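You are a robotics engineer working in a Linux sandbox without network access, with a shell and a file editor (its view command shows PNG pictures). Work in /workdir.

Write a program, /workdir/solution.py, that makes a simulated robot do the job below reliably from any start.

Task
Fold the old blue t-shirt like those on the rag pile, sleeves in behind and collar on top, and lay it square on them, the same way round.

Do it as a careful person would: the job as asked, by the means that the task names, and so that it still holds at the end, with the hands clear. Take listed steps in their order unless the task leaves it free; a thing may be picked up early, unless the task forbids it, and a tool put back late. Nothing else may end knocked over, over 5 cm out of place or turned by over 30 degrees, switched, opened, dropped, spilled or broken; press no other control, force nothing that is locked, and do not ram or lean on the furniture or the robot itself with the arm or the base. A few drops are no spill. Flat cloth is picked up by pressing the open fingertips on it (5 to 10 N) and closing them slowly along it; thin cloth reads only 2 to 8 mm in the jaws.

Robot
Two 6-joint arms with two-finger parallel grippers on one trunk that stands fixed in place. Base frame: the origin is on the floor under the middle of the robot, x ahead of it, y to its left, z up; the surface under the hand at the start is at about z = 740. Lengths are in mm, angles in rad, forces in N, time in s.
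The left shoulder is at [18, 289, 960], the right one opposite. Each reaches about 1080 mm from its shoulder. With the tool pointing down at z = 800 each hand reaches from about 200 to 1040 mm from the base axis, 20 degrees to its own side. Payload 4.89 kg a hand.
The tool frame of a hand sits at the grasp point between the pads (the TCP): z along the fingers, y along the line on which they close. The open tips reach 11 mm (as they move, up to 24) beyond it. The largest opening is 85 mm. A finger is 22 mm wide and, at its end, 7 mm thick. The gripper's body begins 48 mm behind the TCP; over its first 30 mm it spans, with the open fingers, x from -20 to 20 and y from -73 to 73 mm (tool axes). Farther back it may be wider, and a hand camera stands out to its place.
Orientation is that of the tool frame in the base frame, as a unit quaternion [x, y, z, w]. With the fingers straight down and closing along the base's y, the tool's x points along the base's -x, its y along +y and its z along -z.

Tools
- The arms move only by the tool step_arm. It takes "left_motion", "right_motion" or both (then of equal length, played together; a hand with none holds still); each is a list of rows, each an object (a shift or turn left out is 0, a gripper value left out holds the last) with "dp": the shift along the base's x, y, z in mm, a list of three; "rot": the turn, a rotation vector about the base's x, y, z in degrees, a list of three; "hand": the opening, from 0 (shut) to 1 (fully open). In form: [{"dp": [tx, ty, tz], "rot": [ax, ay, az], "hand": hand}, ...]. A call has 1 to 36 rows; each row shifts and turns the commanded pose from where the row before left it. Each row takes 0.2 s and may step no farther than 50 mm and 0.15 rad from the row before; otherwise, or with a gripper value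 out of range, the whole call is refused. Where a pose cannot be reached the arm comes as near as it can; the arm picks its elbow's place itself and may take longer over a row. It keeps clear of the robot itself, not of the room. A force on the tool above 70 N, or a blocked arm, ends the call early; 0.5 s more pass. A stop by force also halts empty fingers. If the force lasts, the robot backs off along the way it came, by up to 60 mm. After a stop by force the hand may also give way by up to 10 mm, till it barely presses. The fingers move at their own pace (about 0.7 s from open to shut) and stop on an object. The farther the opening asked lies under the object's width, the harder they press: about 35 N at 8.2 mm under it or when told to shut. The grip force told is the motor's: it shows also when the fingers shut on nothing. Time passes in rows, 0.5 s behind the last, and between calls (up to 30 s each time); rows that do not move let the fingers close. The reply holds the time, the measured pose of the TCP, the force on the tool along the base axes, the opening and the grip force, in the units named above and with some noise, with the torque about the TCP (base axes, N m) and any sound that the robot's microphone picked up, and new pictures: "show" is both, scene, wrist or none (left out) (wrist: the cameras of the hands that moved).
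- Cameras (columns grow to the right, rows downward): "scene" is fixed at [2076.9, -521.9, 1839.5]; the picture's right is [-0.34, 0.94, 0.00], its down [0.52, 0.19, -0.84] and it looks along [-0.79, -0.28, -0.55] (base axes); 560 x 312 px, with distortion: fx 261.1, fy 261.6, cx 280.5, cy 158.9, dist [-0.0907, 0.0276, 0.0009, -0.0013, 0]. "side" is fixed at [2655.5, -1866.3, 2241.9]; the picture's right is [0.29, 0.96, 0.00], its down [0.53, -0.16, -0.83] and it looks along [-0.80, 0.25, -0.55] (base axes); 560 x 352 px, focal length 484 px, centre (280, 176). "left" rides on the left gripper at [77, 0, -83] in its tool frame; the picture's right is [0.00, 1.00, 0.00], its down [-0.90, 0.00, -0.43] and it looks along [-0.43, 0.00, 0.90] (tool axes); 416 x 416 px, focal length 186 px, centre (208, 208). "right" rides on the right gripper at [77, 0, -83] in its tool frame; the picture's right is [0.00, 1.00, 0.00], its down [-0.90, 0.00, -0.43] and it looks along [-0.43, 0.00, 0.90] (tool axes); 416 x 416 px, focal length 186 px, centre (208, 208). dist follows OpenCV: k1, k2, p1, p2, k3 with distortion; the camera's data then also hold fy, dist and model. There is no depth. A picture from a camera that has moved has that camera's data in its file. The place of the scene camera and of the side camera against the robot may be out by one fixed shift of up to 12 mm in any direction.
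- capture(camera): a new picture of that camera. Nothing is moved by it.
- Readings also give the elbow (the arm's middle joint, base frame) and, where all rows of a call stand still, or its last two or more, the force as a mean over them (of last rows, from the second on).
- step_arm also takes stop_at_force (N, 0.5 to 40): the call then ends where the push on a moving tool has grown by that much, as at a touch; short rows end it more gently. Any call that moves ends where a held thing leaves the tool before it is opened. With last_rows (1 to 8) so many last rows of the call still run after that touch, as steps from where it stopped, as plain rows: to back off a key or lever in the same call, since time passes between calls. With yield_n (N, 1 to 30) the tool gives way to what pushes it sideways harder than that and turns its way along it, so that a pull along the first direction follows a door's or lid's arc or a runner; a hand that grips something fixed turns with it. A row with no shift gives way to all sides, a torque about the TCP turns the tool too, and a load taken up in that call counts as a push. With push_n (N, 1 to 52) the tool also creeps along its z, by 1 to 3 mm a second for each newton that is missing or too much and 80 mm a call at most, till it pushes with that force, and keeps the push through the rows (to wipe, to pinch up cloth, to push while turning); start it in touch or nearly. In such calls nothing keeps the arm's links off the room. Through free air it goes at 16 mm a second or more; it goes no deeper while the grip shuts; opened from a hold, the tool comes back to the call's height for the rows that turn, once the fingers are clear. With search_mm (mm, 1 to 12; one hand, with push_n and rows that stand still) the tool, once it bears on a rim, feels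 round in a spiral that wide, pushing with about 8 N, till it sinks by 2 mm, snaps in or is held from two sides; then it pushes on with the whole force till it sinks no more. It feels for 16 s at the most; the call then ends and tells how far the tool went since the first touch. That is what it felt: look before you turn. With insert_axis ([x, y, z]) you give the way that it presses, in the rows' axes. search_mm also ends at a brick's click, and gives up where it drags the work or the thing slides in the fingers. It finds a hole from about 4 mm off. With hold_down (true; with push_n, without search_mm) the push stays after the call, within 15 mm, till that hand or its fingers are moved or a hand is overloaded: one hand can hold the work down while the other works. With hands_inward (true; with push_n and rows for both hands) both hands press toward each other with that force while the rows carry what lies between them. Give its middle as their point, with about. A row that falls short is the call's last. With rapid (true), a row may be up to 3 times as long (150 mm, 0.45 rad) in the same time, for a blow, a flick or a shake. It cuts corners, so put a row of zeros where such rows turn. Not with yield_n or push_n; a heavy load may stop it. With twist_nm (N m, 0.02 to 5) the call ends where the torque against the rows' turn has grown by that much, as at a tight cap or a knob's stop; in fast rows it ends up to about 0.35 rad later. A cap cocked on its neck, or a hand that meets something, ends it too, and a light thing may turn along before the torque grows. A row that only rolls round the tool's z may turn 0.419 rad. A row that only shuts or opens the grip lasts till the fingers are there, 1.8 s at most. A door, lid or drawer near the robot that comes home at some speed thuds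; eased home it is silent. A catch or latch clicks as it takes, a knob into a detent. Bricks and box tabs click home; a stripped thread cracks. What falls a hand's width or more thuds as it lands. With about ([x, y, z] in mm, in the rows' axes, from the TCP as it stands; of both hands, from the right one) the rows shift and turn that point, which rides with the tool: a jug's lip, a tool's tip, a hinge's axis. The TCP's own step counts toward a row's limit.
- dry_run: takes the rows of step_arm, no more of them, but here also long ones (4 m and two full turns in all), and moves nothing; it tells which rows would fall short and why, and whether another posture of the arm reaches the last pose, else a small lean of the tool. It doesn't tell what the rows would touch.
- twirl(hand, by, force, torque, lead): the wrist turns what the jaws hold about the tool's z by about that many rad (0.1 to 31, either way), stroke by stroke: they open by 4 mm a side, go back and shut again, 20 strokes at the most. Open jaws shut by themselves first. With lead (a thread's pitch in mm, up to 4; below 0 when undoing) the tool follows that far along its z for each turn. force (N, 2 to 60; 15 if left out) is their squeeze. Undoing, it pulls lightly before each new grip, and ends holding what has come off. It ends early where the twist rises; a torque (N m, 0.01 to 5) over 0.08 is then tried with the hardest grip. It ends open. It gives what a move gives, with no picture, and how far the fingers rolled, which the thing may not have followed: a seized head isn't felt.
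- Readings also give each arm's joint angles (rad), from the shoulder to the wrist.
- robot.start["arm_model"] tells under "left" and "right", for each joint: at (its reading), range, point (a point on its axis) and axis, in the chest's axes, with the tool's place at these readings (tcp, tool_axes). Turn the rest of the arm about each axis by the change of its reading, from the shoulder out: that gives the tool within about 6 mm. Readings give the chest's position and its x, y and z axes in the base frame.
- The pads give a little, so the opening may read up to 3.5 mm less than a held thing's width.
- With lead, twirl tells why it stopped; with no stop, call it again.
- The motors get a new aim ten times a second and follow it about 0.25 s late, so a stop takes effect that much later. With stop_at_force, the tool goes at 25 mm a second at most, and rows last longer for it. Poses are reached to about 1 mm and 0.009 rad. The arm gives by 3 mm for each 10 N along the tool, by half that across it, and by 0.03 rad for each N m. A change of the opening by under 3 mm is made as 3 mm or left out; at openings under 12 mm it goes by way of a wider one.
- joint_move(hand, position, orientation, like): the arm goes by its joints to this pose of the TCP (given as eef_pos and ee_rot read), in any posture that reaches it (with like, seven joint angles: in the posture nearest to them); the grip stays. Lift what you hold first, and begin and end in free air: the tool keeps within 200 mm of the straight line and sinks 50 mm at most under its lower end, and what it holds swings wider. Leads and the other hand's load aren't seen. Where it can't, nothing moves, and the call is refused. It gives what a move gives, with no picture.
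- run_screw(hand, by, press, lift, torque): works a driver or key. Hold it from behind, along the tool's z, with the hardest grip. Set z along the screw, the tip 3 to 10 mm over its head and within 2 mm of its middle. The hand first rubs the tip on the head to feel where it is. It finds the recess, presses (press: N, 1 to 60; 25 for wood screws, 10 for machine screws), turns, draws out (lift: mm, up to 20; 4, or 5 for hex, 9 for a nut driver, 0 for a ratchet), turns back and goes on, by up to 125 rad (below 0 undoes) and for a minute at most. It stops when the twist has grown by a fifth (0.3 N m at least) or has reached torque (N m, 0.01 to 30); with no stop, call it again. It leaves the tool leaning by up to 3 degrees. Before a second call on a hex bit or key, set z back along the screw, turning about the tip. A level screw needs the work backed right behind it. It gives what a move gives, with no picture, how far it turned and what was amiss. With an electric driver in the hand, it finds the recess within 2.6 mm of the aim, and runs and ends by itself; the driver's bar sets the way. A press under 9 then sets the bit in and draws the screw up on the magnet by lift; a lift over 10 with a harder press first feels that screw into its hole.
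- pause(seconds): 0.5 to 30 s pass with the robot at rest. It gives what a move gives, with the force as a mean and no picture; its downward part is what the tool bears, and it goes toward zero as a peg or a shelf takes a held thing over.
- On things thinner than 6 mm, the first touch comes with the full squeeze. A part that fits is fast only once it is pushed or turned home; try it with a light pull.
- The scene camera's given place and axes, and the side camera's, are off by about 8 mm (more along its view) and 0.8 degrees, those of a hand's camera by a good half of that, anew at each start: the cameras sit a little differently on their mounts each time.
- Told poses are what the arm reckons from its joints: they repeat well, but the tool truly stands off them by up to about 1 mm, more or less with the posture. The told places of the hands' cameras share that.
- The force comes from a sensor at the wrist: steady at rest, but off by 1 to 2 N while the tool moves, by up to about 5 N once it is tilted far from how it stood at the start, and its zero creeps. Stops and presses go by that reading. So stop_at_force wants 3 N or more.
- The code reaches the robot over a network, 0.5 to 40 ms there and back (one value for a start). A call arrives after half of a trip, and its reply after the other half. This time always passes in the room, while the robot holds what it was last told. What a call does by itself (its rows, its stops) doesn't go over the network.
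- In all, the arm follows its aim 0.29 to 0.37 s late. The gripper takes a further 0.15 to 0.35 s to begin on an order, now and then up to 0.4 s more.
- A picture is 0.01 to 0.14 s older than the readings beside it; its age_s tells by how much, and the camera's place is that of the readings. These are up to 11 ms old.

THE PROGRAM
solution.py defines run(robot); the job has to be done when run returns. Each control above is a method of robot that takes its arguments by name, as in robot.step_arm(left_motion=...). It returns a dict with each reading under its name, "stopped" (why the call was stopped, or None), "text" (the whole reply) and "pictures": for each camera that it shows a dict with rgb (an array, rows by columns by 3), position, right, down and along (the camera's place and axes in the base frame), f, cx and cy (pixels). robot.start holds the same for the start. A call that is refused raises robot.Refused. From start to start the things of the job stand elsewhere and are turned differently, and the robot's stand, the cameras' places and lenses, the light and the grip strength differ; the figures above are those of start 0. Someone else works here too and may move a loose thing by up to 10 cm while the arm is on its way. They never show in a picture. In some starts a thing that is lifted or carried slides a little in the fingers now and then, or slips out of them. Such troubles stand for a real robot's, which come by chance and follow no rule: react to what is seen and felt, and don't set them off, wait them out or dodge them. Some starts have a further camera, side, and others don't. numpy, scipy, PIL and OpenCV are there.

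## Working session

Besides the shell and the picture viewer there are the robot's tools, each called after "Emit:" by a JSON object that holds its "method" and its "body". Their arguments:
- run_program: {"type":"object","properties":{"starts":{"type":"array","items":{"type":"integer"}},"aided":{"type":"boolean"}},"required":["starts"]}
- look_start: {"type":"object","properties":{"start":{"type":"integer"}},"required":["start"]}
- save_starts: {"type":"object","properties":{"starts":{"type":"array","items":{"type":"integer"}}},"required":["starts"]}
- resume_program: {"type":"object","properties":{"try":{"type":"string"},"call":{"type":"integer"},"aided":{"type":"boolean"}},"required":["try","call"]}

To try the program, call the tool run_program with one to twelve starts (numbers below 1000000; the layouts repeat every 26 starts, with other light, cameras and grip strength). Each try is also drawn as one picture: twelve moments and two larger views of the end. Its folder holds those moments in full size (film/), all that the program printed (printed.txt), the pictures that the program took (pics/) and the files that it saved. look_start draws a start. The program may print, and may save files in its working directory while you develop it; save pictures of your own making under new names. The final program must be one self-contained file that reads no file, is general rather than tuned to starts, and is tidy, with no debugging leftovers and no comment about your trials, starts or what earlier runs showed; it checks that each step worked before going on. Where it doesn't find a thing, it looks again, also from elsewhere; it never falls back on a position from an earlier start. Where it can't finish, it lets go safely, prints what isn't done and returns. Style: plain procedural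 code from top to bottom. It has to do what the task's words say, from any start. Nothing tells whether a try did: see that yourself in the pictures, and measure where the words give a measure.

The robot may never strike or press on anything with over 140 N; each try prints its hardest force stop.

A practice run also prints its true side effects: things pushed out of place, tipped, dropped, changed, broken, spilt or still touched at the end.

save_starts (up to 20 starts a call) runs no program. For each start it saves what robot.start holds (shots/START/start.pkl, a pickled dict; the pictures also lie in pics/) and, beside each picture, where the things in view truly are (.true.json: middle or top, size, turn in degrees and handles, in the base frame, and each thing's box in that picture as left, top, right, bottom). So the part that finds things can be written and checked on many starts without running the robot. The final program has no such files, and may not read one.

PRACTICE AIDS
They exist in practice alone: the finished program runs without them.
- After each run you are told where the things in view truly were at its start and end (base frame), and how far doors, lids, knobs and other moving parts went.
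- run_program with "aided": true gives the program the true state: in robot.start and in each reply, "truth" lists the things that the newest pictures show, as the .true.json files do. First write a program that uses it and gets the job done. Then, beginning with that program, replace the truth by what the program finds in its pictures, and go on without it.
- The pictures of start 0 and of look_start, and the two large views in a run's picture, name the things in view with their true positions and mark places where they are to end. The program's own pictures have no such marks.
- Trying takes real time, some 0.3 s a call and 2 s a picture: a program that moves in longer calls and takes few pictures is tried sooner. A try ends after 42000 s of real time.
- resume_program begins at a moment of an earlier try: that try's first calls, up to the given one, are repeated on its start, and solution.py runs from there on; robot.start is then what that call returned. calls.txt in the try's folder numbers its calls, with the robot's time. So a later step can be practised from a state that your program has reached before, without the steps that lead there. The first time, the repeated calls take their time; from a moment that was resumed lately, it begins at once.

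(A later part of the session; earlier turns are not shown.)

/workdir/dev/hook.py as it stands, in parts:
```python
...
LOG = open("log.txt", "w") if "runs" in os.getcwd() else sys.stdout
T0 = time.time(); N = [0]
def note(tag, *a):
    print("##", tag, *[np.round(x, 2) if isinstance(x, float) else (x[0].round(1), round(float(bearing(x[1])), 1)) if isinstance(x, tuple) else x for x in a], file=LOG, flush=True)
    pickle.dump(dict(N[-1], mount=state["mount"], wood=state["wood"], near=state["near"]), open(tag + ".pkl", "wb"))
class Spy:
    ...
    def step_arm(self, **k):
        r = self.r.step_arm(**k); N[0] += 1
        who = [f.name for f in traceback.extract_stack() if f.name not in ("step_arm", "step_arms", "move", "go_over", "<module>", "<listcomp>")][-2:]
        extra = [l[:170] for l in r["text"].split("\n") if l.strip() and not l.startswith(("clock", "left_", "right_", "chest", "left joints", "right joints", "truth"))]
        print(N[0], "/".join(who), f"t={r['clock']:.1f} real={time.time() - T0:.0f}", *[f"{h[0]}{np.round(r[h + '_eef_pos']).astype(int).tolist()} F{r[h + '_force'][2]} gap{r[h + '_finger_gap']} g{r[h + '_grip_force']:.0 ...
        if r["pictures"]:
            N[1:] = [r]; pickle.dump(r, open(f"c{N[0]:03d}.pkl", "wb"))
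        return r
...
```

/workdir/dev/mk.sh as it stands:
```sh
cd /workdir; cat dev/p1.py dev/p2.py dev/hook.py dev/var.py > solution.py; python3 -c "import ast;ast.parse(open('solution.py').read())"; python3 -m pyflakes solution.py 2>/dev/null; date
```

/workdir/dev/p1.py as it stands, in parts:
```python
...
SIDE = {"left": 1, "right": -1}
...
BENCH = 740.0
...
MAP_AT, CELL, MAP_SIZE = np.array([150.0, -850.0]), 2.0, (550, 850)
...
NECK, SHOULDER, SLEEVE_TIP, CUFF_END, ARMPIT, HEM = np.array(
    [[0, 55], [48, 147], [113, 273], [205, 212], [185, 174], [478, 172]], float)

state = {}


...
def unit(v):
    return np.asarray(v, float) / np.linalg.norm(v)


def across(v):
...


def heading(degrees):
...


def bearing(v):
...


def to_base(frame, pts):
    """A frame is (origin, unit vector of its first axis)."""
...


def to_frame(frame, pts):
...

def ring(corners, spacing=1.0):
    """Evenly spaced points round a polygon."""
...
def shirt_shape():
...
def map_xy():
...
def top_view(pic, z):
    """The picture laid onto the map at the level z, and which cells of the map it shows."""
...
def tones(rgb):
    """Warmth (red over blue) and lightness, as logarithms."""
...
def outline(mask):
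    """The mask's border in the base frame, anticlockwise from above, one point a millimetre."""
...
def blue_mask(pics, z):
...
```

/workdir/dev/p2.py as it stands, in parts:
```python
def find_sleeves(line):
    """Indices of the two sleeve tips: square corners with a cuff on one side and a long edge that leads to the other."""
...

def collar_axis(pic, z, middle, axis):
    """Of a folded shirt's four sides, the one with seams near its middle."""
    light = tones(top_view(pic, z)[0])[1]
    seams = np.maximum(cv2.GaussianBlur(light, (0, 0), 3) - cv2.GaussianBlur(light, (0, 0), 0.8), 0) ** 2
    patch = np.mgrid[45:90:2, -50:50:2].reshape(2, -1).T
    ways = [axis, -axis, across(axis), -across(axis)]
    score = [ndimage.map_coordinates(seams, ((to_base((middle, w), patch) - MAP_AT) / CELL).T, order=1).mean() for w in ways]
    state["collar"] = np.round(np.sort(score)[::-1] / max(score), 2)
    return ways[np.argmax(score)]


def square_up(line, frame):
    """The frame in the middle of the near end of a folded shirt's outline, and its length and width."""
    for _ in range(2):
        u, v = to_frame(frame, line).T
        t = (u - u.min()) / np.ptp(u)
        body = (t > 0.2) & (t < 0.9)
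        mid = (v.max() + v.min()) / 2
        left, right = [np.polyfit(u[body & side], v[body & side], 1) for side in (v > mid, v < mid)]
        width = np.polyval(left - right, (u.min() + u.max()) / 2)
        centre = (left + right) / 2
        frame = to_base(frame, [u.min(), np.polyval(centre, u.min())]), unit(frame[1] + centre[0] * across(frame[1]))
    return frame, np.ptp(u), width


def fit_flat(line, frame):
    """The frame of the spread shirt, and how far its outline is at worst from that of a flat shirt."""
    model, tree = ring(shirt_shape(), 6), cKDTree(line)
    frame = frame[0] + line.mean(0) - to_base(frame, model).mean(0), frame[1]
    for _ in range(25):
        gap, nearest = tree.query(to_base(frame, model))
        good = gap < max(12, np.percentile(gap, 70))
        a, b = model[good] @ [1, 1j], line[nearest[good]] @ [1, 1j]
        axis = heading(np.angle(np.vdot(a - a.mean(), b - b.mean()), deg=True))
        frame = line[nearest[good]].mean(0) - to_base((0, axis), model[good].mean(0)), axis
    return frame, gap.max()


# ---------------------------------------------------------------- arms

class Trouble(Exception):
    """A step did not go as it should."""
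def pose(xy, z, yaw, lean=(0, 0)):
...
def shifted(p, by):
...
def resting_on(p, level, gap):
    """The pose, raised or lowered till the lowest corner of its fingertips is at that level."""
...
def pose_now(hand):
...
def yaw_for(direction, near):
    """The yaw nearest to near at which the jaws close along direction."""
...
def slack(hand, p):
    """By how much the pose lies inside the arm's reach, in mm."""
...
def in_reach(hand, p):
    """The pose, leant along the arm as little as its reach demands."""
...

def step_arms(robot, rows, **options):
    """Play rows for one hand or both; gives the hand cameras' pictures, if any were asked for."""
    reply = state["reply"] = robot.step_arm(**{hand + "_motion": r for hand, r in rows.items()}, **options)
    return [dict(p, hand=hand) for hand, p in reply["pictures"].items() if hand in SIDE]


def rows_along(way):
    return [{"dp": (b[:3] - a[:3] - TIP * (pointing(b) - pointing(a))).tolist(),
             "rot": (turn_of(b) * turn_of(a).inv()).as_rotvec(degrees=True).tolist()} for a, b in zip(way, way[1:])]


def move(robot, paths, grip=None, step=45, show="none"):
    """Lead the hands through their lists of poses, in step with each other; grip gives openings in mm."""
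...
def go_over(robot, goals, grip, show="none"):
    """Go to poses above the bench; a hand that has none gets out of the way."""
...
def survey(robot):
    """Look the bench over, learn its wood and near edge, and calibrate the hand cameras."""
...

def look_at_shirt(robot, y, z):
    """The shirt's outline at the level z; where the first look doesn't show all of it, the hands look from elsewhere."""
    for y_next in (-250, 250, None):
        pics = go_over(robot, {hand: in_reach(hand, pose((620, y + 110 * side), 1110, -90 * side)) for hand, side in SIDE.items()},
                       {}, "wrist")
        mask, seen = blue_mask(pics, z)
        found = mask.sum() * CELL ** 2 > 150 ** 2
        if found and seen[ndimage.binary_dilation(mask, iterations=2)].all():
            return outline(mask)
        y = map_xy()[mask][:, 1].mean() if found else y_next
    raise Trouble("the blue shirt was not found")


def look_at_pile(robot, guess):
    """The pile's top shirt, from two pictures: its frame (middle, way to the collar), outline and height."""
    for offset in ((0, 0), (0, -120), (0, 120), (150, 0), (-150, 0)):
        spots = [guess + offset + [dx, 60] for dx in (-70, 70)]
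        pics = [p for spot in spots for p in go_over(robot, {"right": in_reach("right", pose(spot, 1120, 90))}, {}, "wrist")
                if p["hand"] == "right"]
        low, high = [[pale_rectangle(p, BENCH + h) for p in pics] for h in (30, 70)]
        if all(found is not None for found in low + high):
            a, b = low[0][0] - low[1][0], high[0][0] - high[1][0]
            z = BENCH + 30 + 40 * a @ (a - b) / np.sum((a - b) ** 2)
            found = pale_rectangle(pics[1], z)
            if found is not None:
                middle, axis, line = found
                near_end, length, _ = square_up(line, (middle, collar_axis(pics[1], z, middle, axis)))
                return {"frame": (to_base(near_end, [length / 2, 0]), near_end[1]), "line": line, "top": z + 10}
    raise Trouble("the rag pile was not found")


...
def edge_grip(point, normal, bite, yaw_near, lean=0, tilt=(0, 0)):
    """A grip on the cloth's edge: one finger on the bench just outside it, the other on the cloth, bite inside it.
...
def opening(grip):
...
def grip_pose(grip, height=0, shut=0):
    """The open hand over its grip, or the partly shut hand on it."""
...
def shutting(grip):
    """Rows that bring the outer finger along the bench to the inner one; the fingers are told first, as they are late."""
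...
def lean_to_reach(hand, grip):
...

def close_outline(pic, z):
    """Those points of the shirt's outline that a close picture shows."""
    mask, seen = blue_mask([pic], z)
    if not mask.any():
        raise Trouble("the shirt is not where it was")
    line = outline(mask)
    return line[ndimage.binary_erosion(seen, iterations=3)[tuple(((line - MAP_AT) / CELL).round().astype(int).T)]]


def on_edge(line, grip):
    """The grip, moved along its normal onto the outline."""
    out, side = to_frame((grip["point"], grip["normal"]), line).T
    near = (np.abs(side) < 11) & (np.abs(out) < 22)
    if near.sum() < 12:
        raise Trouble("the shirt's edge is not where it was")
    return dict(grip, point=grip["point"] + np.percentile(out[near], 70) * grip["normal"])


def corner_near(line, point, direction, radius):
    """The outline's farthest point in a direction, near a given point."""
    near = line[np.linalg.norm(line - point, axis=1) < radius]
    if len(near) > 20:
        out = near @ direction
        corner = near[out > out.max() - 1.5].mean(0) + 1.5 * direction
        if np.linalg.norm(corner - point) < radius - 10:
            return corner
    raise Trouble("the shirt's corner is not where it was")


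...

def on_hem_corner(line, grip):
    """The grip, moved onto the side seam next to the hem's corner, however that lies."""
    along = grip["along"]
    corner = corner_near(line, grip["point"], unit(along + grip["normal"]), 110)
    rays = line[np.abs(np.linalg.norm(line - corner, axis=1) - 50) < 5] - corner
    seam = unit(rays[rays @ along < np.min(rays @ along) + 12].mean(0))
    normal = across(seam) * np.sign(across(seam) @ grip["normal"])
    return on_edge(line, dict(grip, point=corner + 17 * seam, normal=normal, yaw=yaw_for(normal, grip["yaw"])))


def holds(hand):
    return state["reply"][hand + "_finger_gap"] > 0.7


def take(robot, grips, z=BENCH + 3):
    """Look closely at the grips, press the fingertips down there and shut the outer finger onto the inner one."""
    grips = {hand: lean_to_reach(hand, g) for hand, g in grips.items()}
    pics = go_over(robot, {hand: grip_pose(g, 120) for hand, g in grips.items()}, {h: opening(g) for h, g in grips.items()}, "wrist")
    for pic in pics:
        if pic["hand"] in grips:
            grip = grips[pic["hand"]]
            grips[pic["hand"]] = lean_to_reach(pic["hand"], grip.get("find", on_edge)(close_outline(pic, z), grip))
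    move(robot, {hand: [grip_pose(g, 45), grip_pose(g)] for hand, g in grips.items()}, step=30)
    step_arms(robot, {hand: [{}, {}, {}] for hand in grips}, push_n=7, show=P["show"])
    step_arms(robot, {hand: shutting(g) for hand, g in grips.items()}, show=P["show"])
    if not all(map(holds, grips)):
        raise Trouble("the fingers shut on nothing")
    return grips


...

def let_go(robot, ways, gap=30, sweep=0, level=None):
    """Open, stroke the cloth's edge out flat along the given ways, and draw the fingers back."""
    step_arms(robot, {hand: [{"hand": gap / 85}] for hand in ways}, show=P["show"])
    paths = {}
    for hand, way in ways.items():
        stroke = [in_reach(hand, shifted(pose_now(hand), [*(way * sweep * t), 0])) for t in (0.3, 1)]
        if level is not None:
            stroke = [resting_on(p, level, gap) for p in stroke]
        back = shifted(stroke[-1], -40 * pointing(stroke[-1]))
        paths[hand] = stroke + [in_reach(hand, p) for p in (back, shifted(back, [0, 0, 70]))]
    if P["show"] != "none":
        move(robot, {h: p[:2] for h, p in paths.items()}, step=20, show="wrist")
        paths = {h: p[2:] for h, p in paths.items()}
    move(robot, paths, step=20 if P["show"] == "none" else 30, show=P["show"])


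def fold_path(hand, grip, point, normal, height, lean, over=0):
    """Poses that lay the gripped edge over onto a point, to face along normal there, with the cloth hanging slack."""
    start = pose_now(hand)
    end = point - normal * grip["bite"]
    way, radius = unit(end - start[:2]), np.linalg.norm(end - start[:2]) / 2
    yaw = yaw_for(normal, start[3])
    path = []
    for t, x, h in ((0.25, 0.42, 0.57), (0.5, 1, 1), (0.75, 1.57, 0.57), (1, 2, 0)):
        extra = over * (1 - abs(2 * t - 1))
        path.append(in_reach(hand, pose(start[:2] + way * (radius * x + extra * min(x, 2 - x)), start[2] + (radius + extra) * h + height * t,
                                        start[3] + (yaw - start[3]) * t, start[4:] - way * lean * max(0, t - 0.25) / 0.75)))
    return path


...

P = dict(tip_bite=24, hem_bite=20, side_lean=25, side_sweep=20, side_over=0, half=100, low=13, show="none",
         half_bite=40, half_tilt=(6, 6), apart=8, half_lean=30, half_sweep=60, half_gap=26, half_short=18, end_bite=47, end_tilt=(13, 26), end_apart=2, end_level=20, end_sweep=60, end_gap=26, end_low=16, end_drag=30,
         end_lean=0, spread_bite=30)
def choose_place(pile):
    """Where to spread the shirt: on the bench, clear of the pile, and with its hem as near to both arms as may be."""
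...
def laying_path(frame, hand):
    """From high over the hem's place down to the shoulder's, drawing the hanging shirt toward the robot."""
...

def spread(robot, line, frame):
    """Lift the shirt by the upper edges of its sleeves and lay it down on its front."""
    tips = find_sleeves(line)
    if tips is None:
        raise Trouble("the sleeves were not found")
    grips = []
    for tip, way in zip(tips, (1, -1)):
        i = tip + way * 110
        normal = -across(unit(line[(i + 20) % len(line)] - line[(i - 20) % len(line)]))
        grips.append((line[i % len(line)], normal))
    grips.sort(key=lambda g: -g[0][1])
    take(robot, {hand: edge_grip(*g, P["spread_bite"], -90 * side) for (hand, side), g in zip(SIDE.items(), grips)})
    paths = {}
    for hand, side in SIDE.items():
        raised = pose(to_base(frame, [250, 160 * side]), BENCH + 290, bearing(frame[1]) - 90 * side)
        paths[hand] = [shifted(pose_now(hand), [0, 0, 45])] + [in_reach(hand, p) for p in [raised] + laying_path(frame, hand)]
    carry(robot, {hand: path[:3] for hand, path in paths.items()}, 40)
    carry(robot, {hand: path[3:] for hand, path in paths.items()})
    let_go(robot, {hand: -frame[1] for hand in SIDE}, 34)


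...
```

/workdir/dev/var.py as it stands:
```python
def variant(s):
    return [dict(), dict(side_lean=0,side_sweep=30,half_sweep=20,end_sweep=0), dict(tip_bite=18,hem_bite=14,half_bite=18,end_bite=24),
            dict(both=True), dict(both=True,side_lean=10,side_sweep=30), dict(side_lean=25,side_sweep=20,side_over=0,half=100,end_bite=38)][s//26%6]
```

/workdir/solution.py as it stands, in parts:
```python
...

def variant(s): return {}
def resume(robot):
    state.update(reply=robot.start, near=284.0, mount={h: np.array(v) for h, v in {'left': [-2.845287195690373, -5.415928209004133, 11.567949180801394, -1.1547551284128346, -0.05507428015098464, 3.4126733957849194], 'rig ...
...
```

View /workdir/dev/m.png

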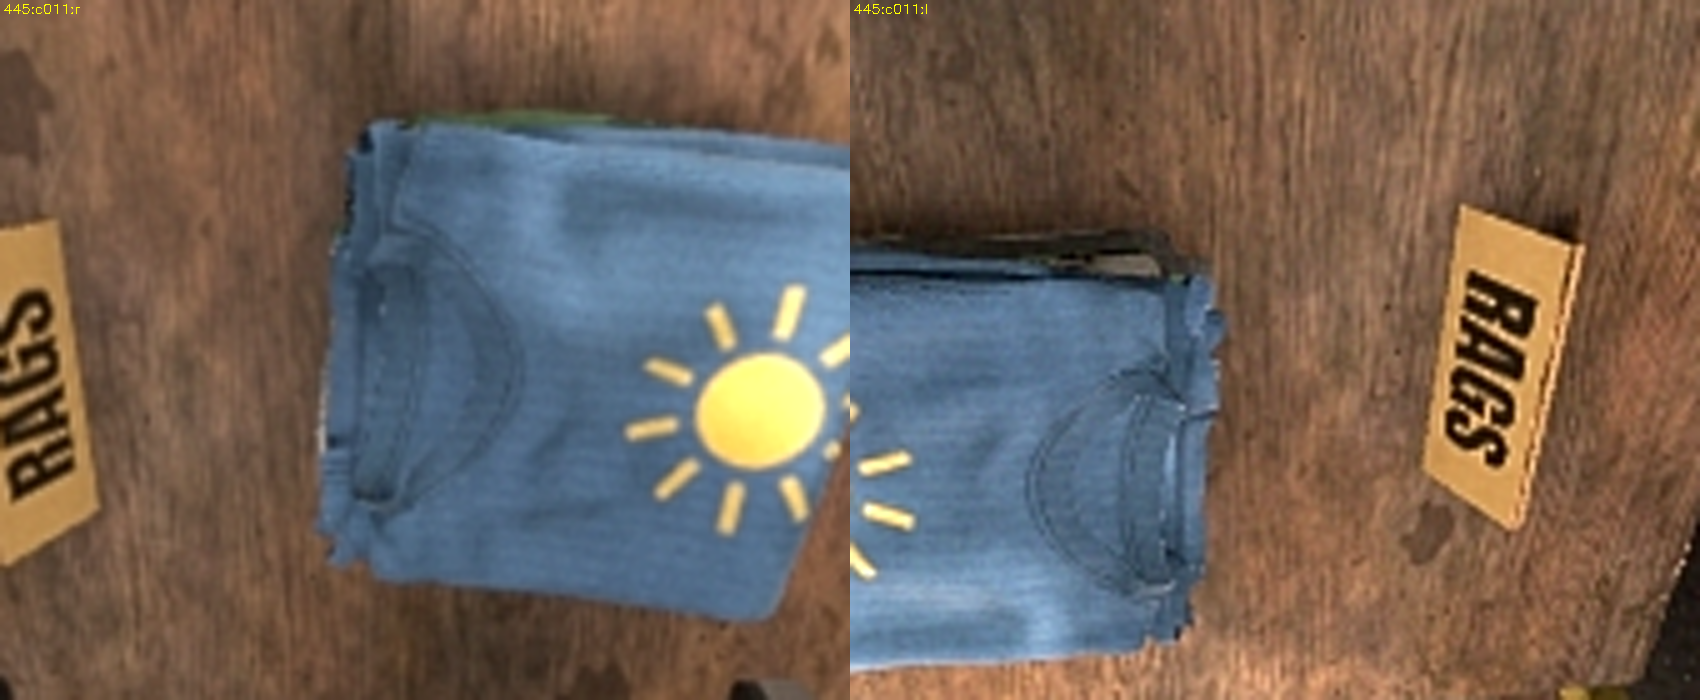

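```bash
cd /workdir; python3 - <<'EOF'
s=open('dev/p2.py').read()
def swap(a,b,new):
    global s
    i=s.index(a); j=s.index(b,i) if b else len(s)
    s=s[:i]+new+s[j:]
swap('def collar_axis(','def square_up(','''def collar_axis(pics, z, middle, axis):
    """Of a folded shirt's four sides, the one with seams near its middle."""
    lights = [tones(top_view(pic, z)[0])[1] for pic in pics]
    seams = np.sqrt(np.prod([cv2.GaussianBlur(np.maximum(cv2.GaussianBlur(light, (0, 0), 3) - cv2.GaussianBlur(light, (0, 0), 0.8), 0) ** 2,
                                              (0, 0), 2) for light in lights], axis=0))
    patch = np.mgrid[45:90:2, -50:50:2].reshape(2, -1).T
    ways = [axis, -axis, across(axis), -across(axis)]
    score = [ndimage.map_coordinates(seams, ((to_base((middle, w), patch) - MAP_AT) / CELL).T, order=1).mean() for w in ways]
    state["collar"] = np.round(np.sort(score)[::-1] / max(score), 2)
    return ways[np.argmax(score)]


''')
s=s.replace('collar_axis(pics[1], z','collar_axis(pics, z')
swap('def fit_flat(','# ------','''def follow(frame, old, new):
    """The frame, shifted and turned with those parts of the old outline that are found again in the new one."""
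    model, tree, fits = to_frame(frame, old[::6]), cKDTree(new), []
    for fit in (frame, (frame[0] + new.mean(0) - old.mean(0), frame[1])):
        for reach in np.linspace(25, 7, 30):
            gap, nearest = tree.query(to_base(fit, model))
            good = gap <= max(reach, np.percentile(gap, 40))
            a, b = model[good], new[nearest[good]]
            axis = heading(np.angle(np.vdot((a - a.mean(0)) @ [1, 1j], (b - b.mean(0)) @ [1, 1j]), deg=True))
            fit = b.mean(0) - to_base((0, axis), a.mean(0)), axis
        fits.append((np.minimum(gap, 10).mean(), fit))
    return min(fits, key=lambda f: f[0])[1]


''')
swap('def step_arms(','def rows_along(','''def step_arms(robot, rows, **options):
    """Play rows for one hand or both; gives the hand cameras' pictures, if any were asked for."""
    try:
        reply = state["reply"] = robot.step_arm(**{hand + "_motion": r for hand, r in rows.items()}, **options)
    except robot.Refused as refusal:
        raise Trouble(f"a move was refused: {refusal}")
    return [dict(p, hand=hand) for hand, p in reply["pictures"].items() if hand in SIDE]


''')
swap('def look_at_shirt(','def look_at_pile(','''def look_at_shirt(robot):
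    """Bring the shirt's outline and frame up to date; where a look doesn't show all of it, the hands look from elsewhere."""
    y = shirt["line"][:, 1].mean()
    for y_next in (0, -250, 250, 0, None):
        y = np.clip(y, -360, 360)
        pics = go_over(robot, {hand: in_reach(hand, pose((620, y + 110 * side), 1110, -90 * side)) for hand, side in SIDE.items()},
                       {}, "wrist")
        mask, seen = blue_mask(pics, shirt["level"])
        found = mask.sum() * CELL ** 2 > 150 ** 2
        if found and seen[ndimage.binary_dilation(mask, iterations=2)].all():
            line = outline(mask)
            shirt.update(frame=follow(shirt["frame"], shirt["line"], line), line=line)
            return
        y = map_xy()[mask][:, 1].mean() if found else y_next
    raise Trouble("the blue shirt was not found")


''')
swap('def corner_near(','def holds(','''def on_hem_corner(line, grip):
    """The grip, moved onto the side seam next to the hem's corner, however that lies."""
    along = shirt["frame"][1]
    near = line[np.linalg.norm(line - grip["point"], axis=1) < 110]
    if len(near) < 60:
        raise Trouble("the hem's corner is not where it was")
    diagonal = unit(along + grip["normal"])
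    corner = near[near @ diagonal > (near @ diagonal).max() - 1.5].mean(0) + 1.5 * diagonal
    rays = line[np.abs(np.linalg.norm(line - corner, axis=1) - 50) < 5] - corner
    if np.linalg.norm(corner - grip["point"]) > 100 or not len(rays):
        raise Trouble("the hem's corner is not where it was")
    seam = unit(rays[rays @ along < np.min(rays @ along) + 12].mean(0))
    normal = across(seam) * np.sign(across(seam) @ grip["normal"])
    return on_edge(line, dict(grip, point=corner + 17 * seam, normal=normal, yaw=yaw_for(normal, grip["yaw"])))


''')
swap('def close_outline(','def on_edge(','''def close_outline(pic):
    """Those points of the shirt's outline that a close picture shows, if it still lies as it did."""
    mask, seen = blue_mask([pic], shirt["level"])
    if mask.any():
        line = outline(mask)
        line = line[ndimage.binary_erosion(seen, iterations=3)[tuple(((line - MAP_AT) / CELL).round().astype(int).T)]]
        state["moved"] = np.percentile(cKDTree(shirt["line"]).query(line)[0], [50, 70, 90]) if len(line) else None
        print("   close", pic["hand"], len(line), state["moved"], file=LOG)
        if len(line) > 40 and np.percentile(cKDTree(shirt["line"]).query(line)[0], 70) < 14:
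            return line
    raise Trouble("the shirt is not where it was")


''')
swap('def take(','def let_go(','''def take(robot, grips, find=on_edge):
    """Look closely at the grips, press the fingertips down there and shut the outer finger onto the inner one."""
    grips = {hand: lean_to_reach(hand, g) for hand, g in grips.items()}
    pics = go_over(robot, {hand: grip_pose(g, 120) for hand, g in grips.items()}, {h: opening(g) for h, g in grips.items()}, "wrist")
    for pic in pics:
        if pic["hand"] in grips:
            grips[pic["hand"]] = lean_to_reach(pic["hand"], find(close_outline(pic), grips[pic["hand"]]))
    move(robot, {hand: [grip_pose(g, 45), grip_pose(g)] for hand, g in grips.items()}, step=30)
    step_arms(robot, {hand: [{}, {}, {}] for hand in grips}, push_n=7, show=P["show"])
    step_arms(robot, {hand: shutting(g) for hand, g in grips.items()}, show=P["show"])
    if not all(map(holds, grips)):
        raise Trouble("the fingers shut on nothing")
    return grips


def carry(robot, paths, legs):
    """Carry the cloth along the paths, leg by leg as (last pose, step); where a leg fails, bring it back."""
    paths = {hand: [shifted(pose_now(hand), [0, 0, 10])] + path for hand, path in paths.items()}
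    done = 0
    for last, step in legs:
        try:
            move(robot, {hand: path[done + 1:last + 1] for hand, path in paths.items()}, dict.fromkeys(paths, 0), step, P["show"])
            if not all(map(holds, paths)):
                raise Trouble("the shirt slipped out of the fingers")
        except Trouble:
            if any(map(holds, paths)):
                move(robot, {hand: path[done::-1] for hand, path in paths.items()}, step=step)
            raise
        done = last


def withdraw(robot):
    step_arms(robot, {hand: [{"hand": 0.5}] + [{"dp": [0, 0, 30]}] * 4 for hand in SIDE})


''')
swap('    if P["show"] != "none":\n        move(robot, {h: p[:2]','def fold_path(','''    move(robot, paths, step=22, show=P["show"])


''')
swap('def fold_path(','# ------','''def fold_path(hand, grip, point, normal, height, lean):
    """Poses that lay the gripped edge over onto a point, to face along normal there, with the cloth hanging slack."""
    start = pose_now(hand)
    way = point - normal * grip["bite"] - start[:2]
    turn = yaw_for(normal, start[3]) - start[3]
    return [in_reach(hand, start + [*(way * on), np.linalg.norm(way) * up + height * t, turn * t, *(-unit(way) * lean * (t - 0.25) / 0.75)])
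            for t, on, up in ((0.25, 0.21, 0.285), (0.5, 0.5, 0.5), (0.75, 0.785, 0.285), (1, 1, 0))]


''')
swap('def spread(',None,'''def lies_flat(place):
    model = ring(shirt_shape(), 6)
    gap = cKDTree(shirt["line"]).query(to_base(shirt["frame"], model))[0]
    print("   flat?", gap[np.abs(model[:, 1]) < 180].max().round(), gap.max().round(), file=LOG)
    return gap[np.abs(model[:, 1]) < 180].max() < 26 and gap.max() < 60 and shirt["frame"][1] @ place[1] > 0.9


def spread(robot, place):
    """Lift the shirt by the upper edges of its sleeves and lay it down on its front."""
    line = shirt["line"]
    tips = find_sleeves(line)
    if tips is None:
        raise Trouble("the sleeves were not found")
    grips = []
    for tip, way in zip(tips, (1, -1)):
        i = tip + way * 110
        normal = -across(unit(line[(i + 20) % len(line)] - line[(i - 20) % len(line)]))
        grips.append((line[i % len(line)], normal))
    grips.sort(key=lambda g: -g[0][1])
    take(robot, {hand: edge_grip(*g, P["spread_bite"], -90 * side) for (hand, side), g in zip(SIDE.items(), grips)})
    paths = {}
    for hand, side in SIDE.items():
        raised = pose(to_base(place, [250, 160 * side]), BENCH + 290, bearing(place[1]) - 90 * side)
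        paths[hand] = [shifted(pose_now(hand), [0, 0, 45])] + [in_reach(hand, p) for p in [raised] + laying_path(place, hand)]
    carry(robot, paths, ((3, 40), (7, 35)))
    let_go(robot, dict.fromkeys(SIDE, -place[1]), 34)
    shirt.update(frame=place, line=to_base(place, ring(shirt_shape())))


def side_of(hand):
    """The outline as (along, outward) on that hand's side."""
    return to_frame(shirt["frame"], shirt["line"]) * [1, SIDE[hand]]


def fold_in(robot, hand, point, normal, bite, goal, find=on_edge):
    """Take the shirt's edge at a point and lay it where the goal is mirrored in the line of the fold; all as (along, outward)."""
    frame, flip = shirt["frame"], np.array([1, SIDE[hand]])
    grip = take(robot, {hand: edge_grip(to_base(frame, point * flip), to_base((0, frame[1]), normal * flip), bite, 0)}, find)[hand]
    path = fold_path(hand, grip, to_base(frame, [goal[0], 2 * P["half"] + 6 - goal[1]] * flip),
                     to_base((0, frame[1]), normal * flip * [1, -1]), P["low"], P["side_lean"])
    carry(robot, {hand: path}, ((4, 30),))
    let_go(robot, {hand: -SIDE[hand] * across(frame[1])}, 28, P["side_sweep"])


def sleeve_is_in(hand):
    along, out = side_of(hand).T
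    print("   sleeve?", out[along < 200].max().round(), file=LOG)
    return out[along < 200].max() < 175


def fold_sleeve(robot, hand):
    edge, normal = side_of(hand), unit([-0.2, 1])
    edge = edge[edge[:, 0] < 230]
    tip = edge[edge @ normal > (edge @ normal).max() - 2].mean(0)
    fold_in(robot, hand, tip, normal, P["tip_bite"], tip + 4 * normal)


def flank_is_in(hand):
    along, out = side_of(hand).T
    print("   flank?", [int(out[np.abs(along - u) < 25].max()) for u in range(50, 470, 50)], file=LOG)
    return out[along > 300].max() < 135


def fold_flank(robot, hand):
    fold_in(robot, hand, HEM - [35, 0], np.array([0, 1]), P["hem_bite"], HEM - [17, 0], on_hem_corner)


def end_grips(frame, u, way, bite, tilt, apart):
    """Grips on an end of the folded shirt, near its corners, with the wrists leaning apart."""
    return {hand: edge_grip(to_base(frame, [u, 76 * side]), way * frame[1], bite, -90 * side, apart, tilt) for hand, side in SIDE.items()}


def is_halved():
    return np.ptp(to_frame(shirt["frame"], shirt["line"])[:, 0]) < 290


def fold_half(robot):
    """Fold the hem onto the collar."""
    frame, length, width = square_up(shirt["line"], shirt["frame"])
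    note("strip", frame, length, width)
    grips = take(robot, end_grips(frame, length - 8, 1, P["half_bite"], P["half_tilt"], P["apart"]))
    carry(robot, {hand: fold_path(hand, grips[hand], to_base(frame, [P["half_short"], 76 * side]), -frame[1], 20, P["half_lean"])
                  for hand, side in SIDE.items()}, ((2, 35), (4, 35)))
    let_go(robot, dict.fromkeys(SIDE, -frame[1]), P["half_gap"], P["half_sweep"])
    shirt.update(frame=frame, line=to_base(frame, ring(np.array([[0, 1], [0, -1], [1, -1], [1, 1]]) * [length / 2, width / 2])))


def is_on(pile):
    return np.linalg.norm(shirt["line"].mean(0) - pile["frame"][0]) < 120


def turn_onto_pile(robot, pile):
    """Lift the folded shirt by its open end and draw it over the pile, so that it comes to lie collar up."""
    frame, length, width = square_up(shirt["line"], shirt["frame"])
    note("packet", frame, length, width)
    pile.update(look_at_pile(robot, pile["frame"][0]))
    note("pile2", pile["frame"], pile["top"], state["collar"])
    take(robot, end_grips(frame, 8, -1, P["end_bite"], P["end_tilt"], P["end_apart"]))
    bite = P["end_bite"] + 6
    hang, end, top = length - bite, length / 2 - bite + 3, pile["top"]
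    paths = {}
    for hand, side in SIDE.items():
        def at(where, u, z, lean=0):
            return in_reach(hand, pose(to_base(where, [u, 76 * side]), z, bearing(where[1]) - 90 * side,
                                       -P["end_apart"] * side * across(where[1]) - lean * where[1]))
        first = -length / 2 - P["end_drag"]
        paths[hand] = [at(frame, bite + 0.4 * hang, BENCH + 0.55 * hang), at(frame, bite + 0.7 * hang, top + hang + 25),
                       at(pile["frame"], first, top + hang + 25), at(pile["frame"], first, top + hang - 20),
                       at(pile["frame"], first + 0.4 * hang, top + 0.75 * hang),
                       at(pile["frame"], end - 0.25 * hang, top + 0.3 * hang, P["end_lean"] / 2),
                       resting_on(at(pile["frame"], end, top, P["end_lean"]), top + P["end_low"], 6)]
    carry(robot, paths, ((2, 35), (4, 35), (7, 28)))
    let_go(robot, dict.fromkeys(SIDE, pile["frame"][1]), P["end_gap"], P["end_sweep"], top + P["end_level"])
    shirt.update(frame=pile["frame"], line=pile["line"], level=top + 12)


def work(robot, what, is_done, step, *args):
    """Take a step and look at the shirt again, till that part of the job is done."""
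    for _ in range(3):
        if is_done(*args):
            return
        try:
            step(robot, *args)
        except Trouble as trouble:
            print(f"While {what}: {trouble}.")
            withdraw(robot)
        look_at_shirt(robot)
    if not is_done(*args):
        raise Trouble(f"{what} did not work")


def do_job(robot):
    survey(robot)
    pile = look_at_pile(robot, np.array([580.0, -370.0]))
    place = choose_place(pile)
    note("pile", pile["frame"], pile["top"], state["collar"], "near", state["near"], "place", place)
    shirt.update(frame=place, line=to_base(place, ring(shirt_shape())), level=BENCH + 4)
    look_at_shirt(robot)
    work(robot, "spreading the shirt", lies_flat, spread, place)
    note("flat", shirt["frame"])
    for hand in SIDE:
        work(robot, f"folding the {hand} sleeve in", sleeve_is_in, fold_sleeve, hand)
        work(robot, f"folding the {hand} side in", flank_is_in, fold_flank, hand)
    work(robot, "folding the shirt in half", is_halved, fold_half)
    work(robot, "laying the shirt on the pile", is_on, turn_onto_pile, pile)
    note("final", to_frame(pile["frame"], shirt["line"]).min(0), to_frame(pile["frame"], shirt["line"]).max(0), N[-1].get("truth", [0])[0])


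def run(robot):
    state.update(reply=robot.start, mount={hand: np.zeros(6) for hand in SIDE}, wood={}, near=0)
    try:
        do_job(robot)
    except Trouble as trouble:
        print(f"The shirt is not folded and on the pile: {trouble}.")
        withdraw(robot)
''')
s=s.replace('side_over=0, ','').replace('show="none",\n','show="wrist",\n').replace('half_short=18','half_short=22')
open('dev/p2.py','w').write(s)
p=open('dev/p1.py').read()
p=p.replace('state = {}\n','state = {}                                   # the last reply, and what was learnt of the cameras and the bench\nshirt = {}                                   # its frame, its outline and the level of that\n')
open('dev/p1.py','w').write(p)
h=open('dev/hook.py').read()
h=h.replace('def note(','_print = print\ndef print(*a, **k):\n    _print(*a, **k)\n    if "file" not in k: _print("!!", *a, file=LOG, flush=True)\ndef note(')
h=h.replace('_print = print','import builtins; _print = builtins.print')
h=h.replace('("step_arm", "step_arms", "move", "go_over", "<module>", "<listcomp>")','("step_arm", "step_arms", "move", "go_over", "<module>", "<listcomp>", "fold_in")')
open('dev/hook.py','w').write(h)
open('dev/var.py','w').write('def variant(s): return {}\n')
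EOF
sh dev/mk.sh
cat > dev/t8.py <<'EOF'
# offline: follow / lies_flat on the saved flat looks, collar score on the saved pile looks
import sys,re,glob; sys.path.insert(0,'/workdir/dev')
exec(open('/workdir/solution.py').read())
def load(f):
    r=pickle.load(open(f,'rb')); q=pickle.load(open(os.path.dirname(f)+'/pile.pkl','rb')); state.update({k:q[k] for k in('mount','wood','near')}); return [dict(p,hand=h) for h,p in r['pictures'].items() if h in SIDE]
for d in sorted(glob.glob('/workdir/runs/010_*')):
    L=open(d+'/log.txt').read(); n=[float(x) for x in re.findall(r'-?\d+\.?\d*',L.split('place')[1].split('\n')[0])]; place=(np.array(n[:2]),heading(n[2]))
    line=outline(blue_mask(load(d+'/flat.pkl'),744)[0]); t=time.time()
    fr=follow(place,to_base(place,ring(shirt_shape())),line); shirt.update(frame=fr,line=line)
    print(d[-3:],fr[0],round(bearing(fr[1]),1),[l for l in L.split('\n') if l.startswith('## flat')],lies_flat(place),find_sleeves(line),len(line),round(time.time()-t,2),file=LOG)
    for h in SIDE:
        e,nn=side_of(h),unit([-0.2,1]); e=e[e[:,0]<230]; print('  tip',e[e@nn>(e@nn).max()-2].mean(0),file=LOG)
    for sh in([80,40],[-30,-90]):
        f2=follow(fr,line,line+sh); print('  shifted',f2[0]-fr[0],round(bearing(f2[1])-bearing(fr[1]),1),file=LOG)
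    if os.path.exists(d+'/strip.pkl'):
        l2=outline(blue_mask(load(d+'/strip.pkl'),744)[0]); f2=follow(fr,line,l2); print('  strip',f2[0],round(bearing(f2[1]),1),square_up(l2,fr),file=LOG)
EOF
python3 dev/t8.py
```

```text
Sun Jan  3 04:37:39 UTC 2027
   flat? 21.0 33.0
315 [400.3  16. ] -2.6 ['## flat (array([400.4,  14.8]), -2.4) 32.67'] True None 1741 0.03
  tip [150.3 246.5]
  tip [115.7 268.7]
  shifted [80. 40.] -0.0
  shifted [-30. -90.] 0.0
   flat? 18.0 18.0
341 [403.8  21.2] -2.8 ['## flat (array([403.1,  21.1]), -2.8) 16.94'] True (np.int64(1440), np.int64(241)) 1802 0.02
  tip [103.3 272.1]
  tip [109.1 271.9]
  shifted [80. 40.] 0.0
  shifted [-30. -90.] 0.0
  strip [405.6  70.7] 0.1 ((array([410.8,  21.8]), array([ 1. , -0.1])), np.float64(480.76025939958765), np.float64(218.39336307754778))
   flat? 21.0 21.0
367 [401.1  17.9] -3.1 ['## flat (array([399.9,  17.4]), -2.9) 19.5'] True (np.int64(1423), np.int64(246)) 1792 0.02
  tip [111.2 274.1]
  tip [114.3 269.7]
  shifted [80. 40.] 0.0
  shifted [-30. -90.] -0.0
  strip [406.4  59.6] 1.6 ((array([402.4,  21.8]), array([ 1. , -0.1])), np.float64(491.23857551178395), np.float64(216.0383798804322))
   flat? 17.0 17.0
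393 [403.2  20.3] -2.8 ['## flat (array([402.4,  19.5]), -2.6) 18.55'] True (np.int64(1422), np.int64(248)) 1791 0.02
  tip [118.6 271.5]
  tip [114.2 270.9]
  shifted [80. 40.] 0.0
  shifted [-30. -90.] 0.0
   flat? 19.0 19.0
419 [402.7  23.4] -3.9 ['## flat (array([402. ,  23.2]), -3.8) 16.81'] True (np.int64(1443), np.int64(246)) 1803 0.02
  tip [103.6 272.5]
  tip [113.3 271.1]
  shifted [80. 40.] 0.0
  shifted [-30. -90.] 0.0
   flat? 19.0 19.0
445 [398.7  22.2] -3.0 ['## flat (array([398.2,  22. ]), -2.9) 19.34'] True (np.int64(1433), np.int64(252)) 1799 0.02
  tip [110.  269.6]
  tip [116.7 271.9]
  shifted [80. 40.] -0.0
  shifted [-30. -90.] -0.0
  strip [399.   53.5] 4.0 ((array([395.2,  37.4]), array([ 1. , -0.1])), np.float64(494.76095910073207), np.float64(208.50456394716846))
```

Emit:
{"method": "run_program", "body": {"starts": [41,46,34,28,35,38], "aided": true}}

```text
start 41: the program ran to its end; ended at 169 s after 70 calls; force stops 0; side effects: none; picture: runs/018_start41/film.png
truly, at the start (base frame, mm): blue t-shirt middle [531.0, -31.0, 753.0], its own corners (two of the hem, then the upper outer ends) [[491.0, 104.0, 742.0], [484.0, -69.0, 741.0], [642.0, -174.0, 741.0], [582.0, 193.0, 742.0]], the middle of its top edge [681.0, 7.0, 758.0], 44% lying open; folded white t-shirt middle [603.0, -465.0, 792.0], turned -95.0 degrees; folded green t-shirt middle [605.0, -474.0, 771.0], turned -94.0 degrees; folded grey t-shirt middle [611.0, -471.0, 750.0], turned -96.0 degrees; cardboard sign middle [866.0, -435.0, 772.0], turned -90.0 degrees
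truly, at the end (base frame, mm): blue t-shirt middle [600.0, -467.0, 814.0], its own corners (two of the hem, then the upper outer ends) [[722.0, -421.0, 816.0], [711.0, -521.0, 818.0], [622.0, -423.0, 819.0], [615.0, -521.0, 816.0]], the middle of its top edge [705.0, -472.0, 810.0], 26% lying open; folded white t-shirt middle [604.0, -465.0, 792.0], turned -95.0 degrees; folded green t-shirt middle [605.0, -474.0, 771.0], turned -94.0 degrees; folded grey t-shirt middle [611.0, -471.0, 750.0], turned -96.0 degrees; cardboard sign middle [866.0, -435.0, 772.0], turned -90.0 degrees

start 46: the program ran to its end; ended at 146 s after 57 calls; force stops 0; side effects: none; picture: runs/018_start46/film.png
truly, at the start (base frame, mm): blue t-shirt middle [652.0, -83.0, 753.0], its own corners (two of the hem, then the upper outer ends) [[575.0, 34.0, 742.0], [618.0, -133.0, 741.0], [800.0, -189.0, 741.0], [637.0, 145.0, 742.0]], the middle of its top edge [785.0, -4.0, 758.0], 44% lying open; folded white t-shirt middle [619.0, -331.0, 792.0], turned -95.0 degrees; folded green t-shirt middle [621.0, -340.0, 771.0], turned -93.0 degrees; folded grey t-shirt middle [627.0, -337.0, 750.0], turned -96.0 degrees; cardboard sign middle [965.0, -435.0, 772.0], turned -90.0 degrees
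truly, at the end (base frame, mm): blue t-shirt middle [686.0, 48.0, 746.0], its own corners (two of the hem, then the upper outer ends) [[942.0, 50.0, 764.0], [920.0, -56.0, 764.0], [586.0, 124.0, 758.0], [560.0, 33.0, 754.0]], the middle of its top edge [478.0, 93.0, 742.0], 55% lying open
While folding the shirt in half: the left hand did not get to [ 949.  134.  845. -103.   -8.  -33.].
While folding the shirt in half: the left hand did not get to [ 949.  134.  845. -103.   -8.  -33.].
While folding the shirt in half: the left hand did not get to [ 949.  134.  845. -103.   -8.  -33.].
The shirt is not folded and on the pile: folding the shirt in half did not work.

start 34: the program ran to its end; ended at 168 s after 72 calls; force stops 0; side effects: none; picture: runs/018_start34/film.png
truly, at the start (base frame, mm): blue t-shirt middle [581.0, 114.0, 753.0], its own corners (two of the hem, then the upper outer ends) [[569.0, 254.0, 742.0], [528.0, 86.0, 741.0], [661.0, -49.0, 741.0], [676.0, 323.0, 742.0]], the middle of its top edge [736.0, 121.0, 758.0], 44% lying open; folded white t-shirt middle [628.0, -234.0, 792.0], turned -117.0 degrees; folded green t-shirt middle [627.0, -238.0, 771.0], turned -115.0 degrees; folded grey t-shirt middle [634.0, -234.0, 750.0], turned -118.0 degrees
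truly, at the end (base frame, mm): blue t-shirt middle [621.0, -235.0, 815.0], its own corners (two of the hem, then the upper outer ends) [[739.0, -228.0, 822.0], [709.0, -316.0, 822.0], [655.0, -193.0, 812.0], [620.0, -285.0, 816.0]], the middle of its top edge [714.0, -270.0, 832.0], 28% lying open; folded white t-shirt middle [628.0, -234.0, 792.0], turned -117.0 degrees; folded green t-shirt middle [627.0, -238.0, 771.0], turned -115.0 degrees; folded grey t-shirt middle [634.0, -234.0, 750.0], turned -118.0 degrees; cardboard sign middle [865.0, -285.0, 772.0], turned -90.0 degrees

start 28: the program ran to its end; ended at 169 s after 68 calls; force stops 0; side effects: none; picture: runs/018_start28/film.png
truly, at the start (base frame, mm): blue t-shirt middle [493.0, 92.0, 753.0], its own corners (two of the hem, then the upper outer ends) [[387.0, 183.0, 742.0], [475.0, 35.0, 741.0], [665.0, 32.0, 741.0], [414.0, 307.0, 742.0]], the middle of its top edge [598.0, 205.0, 758.0], 44% lying open; cardboard sign middle [766.0, -285.0, 772.0], turned -90.0 degrees; folded white t-shirt middle [455.0, -304.0, 792.0], turned -83.0 degrees; knee pad middle [800.0, 605.0, 775.0], turned -82.0 degrees; folded green t-shirt middle [461.0, -305.0, 771.0], turned -81.0 degrees; folded grey t-shirt middle [466.0, -299.0, 750.0], turned -84.0 degrees; penetrating oil can middle [1070.0, -50.0, 1041.0], turned 90.0 degrees; lid middle [1070.0, -50.0, 1113.0], turned 90.0 degrees
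truly, at the end (base frame, mm): blue t-shirt middle [439.0, -308.0, 813.0], its own corners (two of the hem, then the upper outer ends) [[553.0, -250.0, 817.0], [554.0, -334.0, 821.0], [444.0, -263.0, 817.0], [462.0, -353.0, 816.0]], the middle of its top edge [549.0, -290.0, 823.0], 27% lying open; folded white t-shirt middle [466.0, -302.0, 792.0], turned -83.0 degrees; cardboard sign middle [766.0, -285.0, 772.0], turned -90.0 degrees; folded green t-shirt middle [461.0, -305.0, 771.0], turned -81.0 degrees; folded grey t-shirt middle [466.0, -299.0, 750.0], turned -84.0 degrees

start 35: the program ran to its end; ended at 180 s after 70 calls; force stops 0; side effects: none; picture: runs/018_start35/film.png
truly, at the start (base frame, mm): blue t-shirt middle [573.0, -92.0, 753.0], its own corners (two of the hem, then the upper outer ends) [[512.0, 35.0, 742.0], [533.0, -137.0, 741.0], [705.0, -216.0, 741.0], [588.0, 137.0, 742.0]], the middle of its top edge [715.0, -31.0, 758.0], 44% lying open; folded white t-shirt middle [689.0, -432.0, 792.0], turned -65.0 degrees; folded green t-shirt middle [695.0, -438.0, 771.0], turned -64.0 degrees; folded grey t-shirt middle [697.0, -430.0, 750.0], turned -66.0 degrees
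truly, at the end (base frame, mm): blue t-shirt middle [688.0, -439.0, 815.0], its own corners (two of the hem, then the upper outer ends) [[772.0, -335.0, 824.0], [811.0, -428.0, 823.0], [673.0, -389.0, 818.0], [723.0, -475.0, 821.0]], the middle of its top edge [779.0, -384.0, 822.0], 28% lying open; folded white t-shirt middle [689.0, -432.0, 792.0], turned -65.0 degrees; folded green t-shirt middle [695.0, -438.0, 771.0], turned -64.0 degrees; folded grey t-shirt middle [697.0, -430.0, 750.0], turned -66.0 degrees

start 38: the program ran to its end; ended at 165 s after 68 calls; force stops 0; side effects: none; picture: runs/018_start38/film.png
truly, at the start (base frame, mm): blue t-shirt middle [576.0, 69.0, 753.0], its own corners (two of the hem, then the upper outer ends) [[512.0, 193.0, 742.0], [538.0, 23.0, 741.0], [712.0, -52.0, 741.0], [584.0, 298.0, 742.0]], the middle of its top edge [716.0, 134.0, 758.0], 44% lying open; folded white t-shirt middle [600.0, -328.0, 792.0], turned -90.0 degrees; folded green t-shirt middle [605.0, -334.0, 771.0], turned -88.0 degrees; folded grey t-shirt middle [608.0, -329.0, 750.0], turned -91.0 degrees; cardboard sign middle [866.0, -335.0, 772.0], turned -90.0 degrees
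truly, at the end (base frame, mm): blue t-shirt middle [593.0, -335.0, 814.0], its own corners (two of the hem, then the upper outer ends) [[712.0, -291.0, 829.0], [707.0, -387.0, 815.0], [608.0, -287.0, 818.0], [608.0, -374.0, 814.0]], the middle of its top edge [700.0, -324.0, 821.0], 27% lying open; folded white t-shirt middle [600.0, -328.0, 792.0], turned -90.0 degrees; folded green t-shirt middle [605.0, -334.0, 771.0], turned -88.0 degrees; folded grey t-shirt middle [608.0, -329.0, 750.0], turned -91.0 degrees; cardboard sign middle [866.0, -335.0, 772.0], turned -90.0 degrees
```

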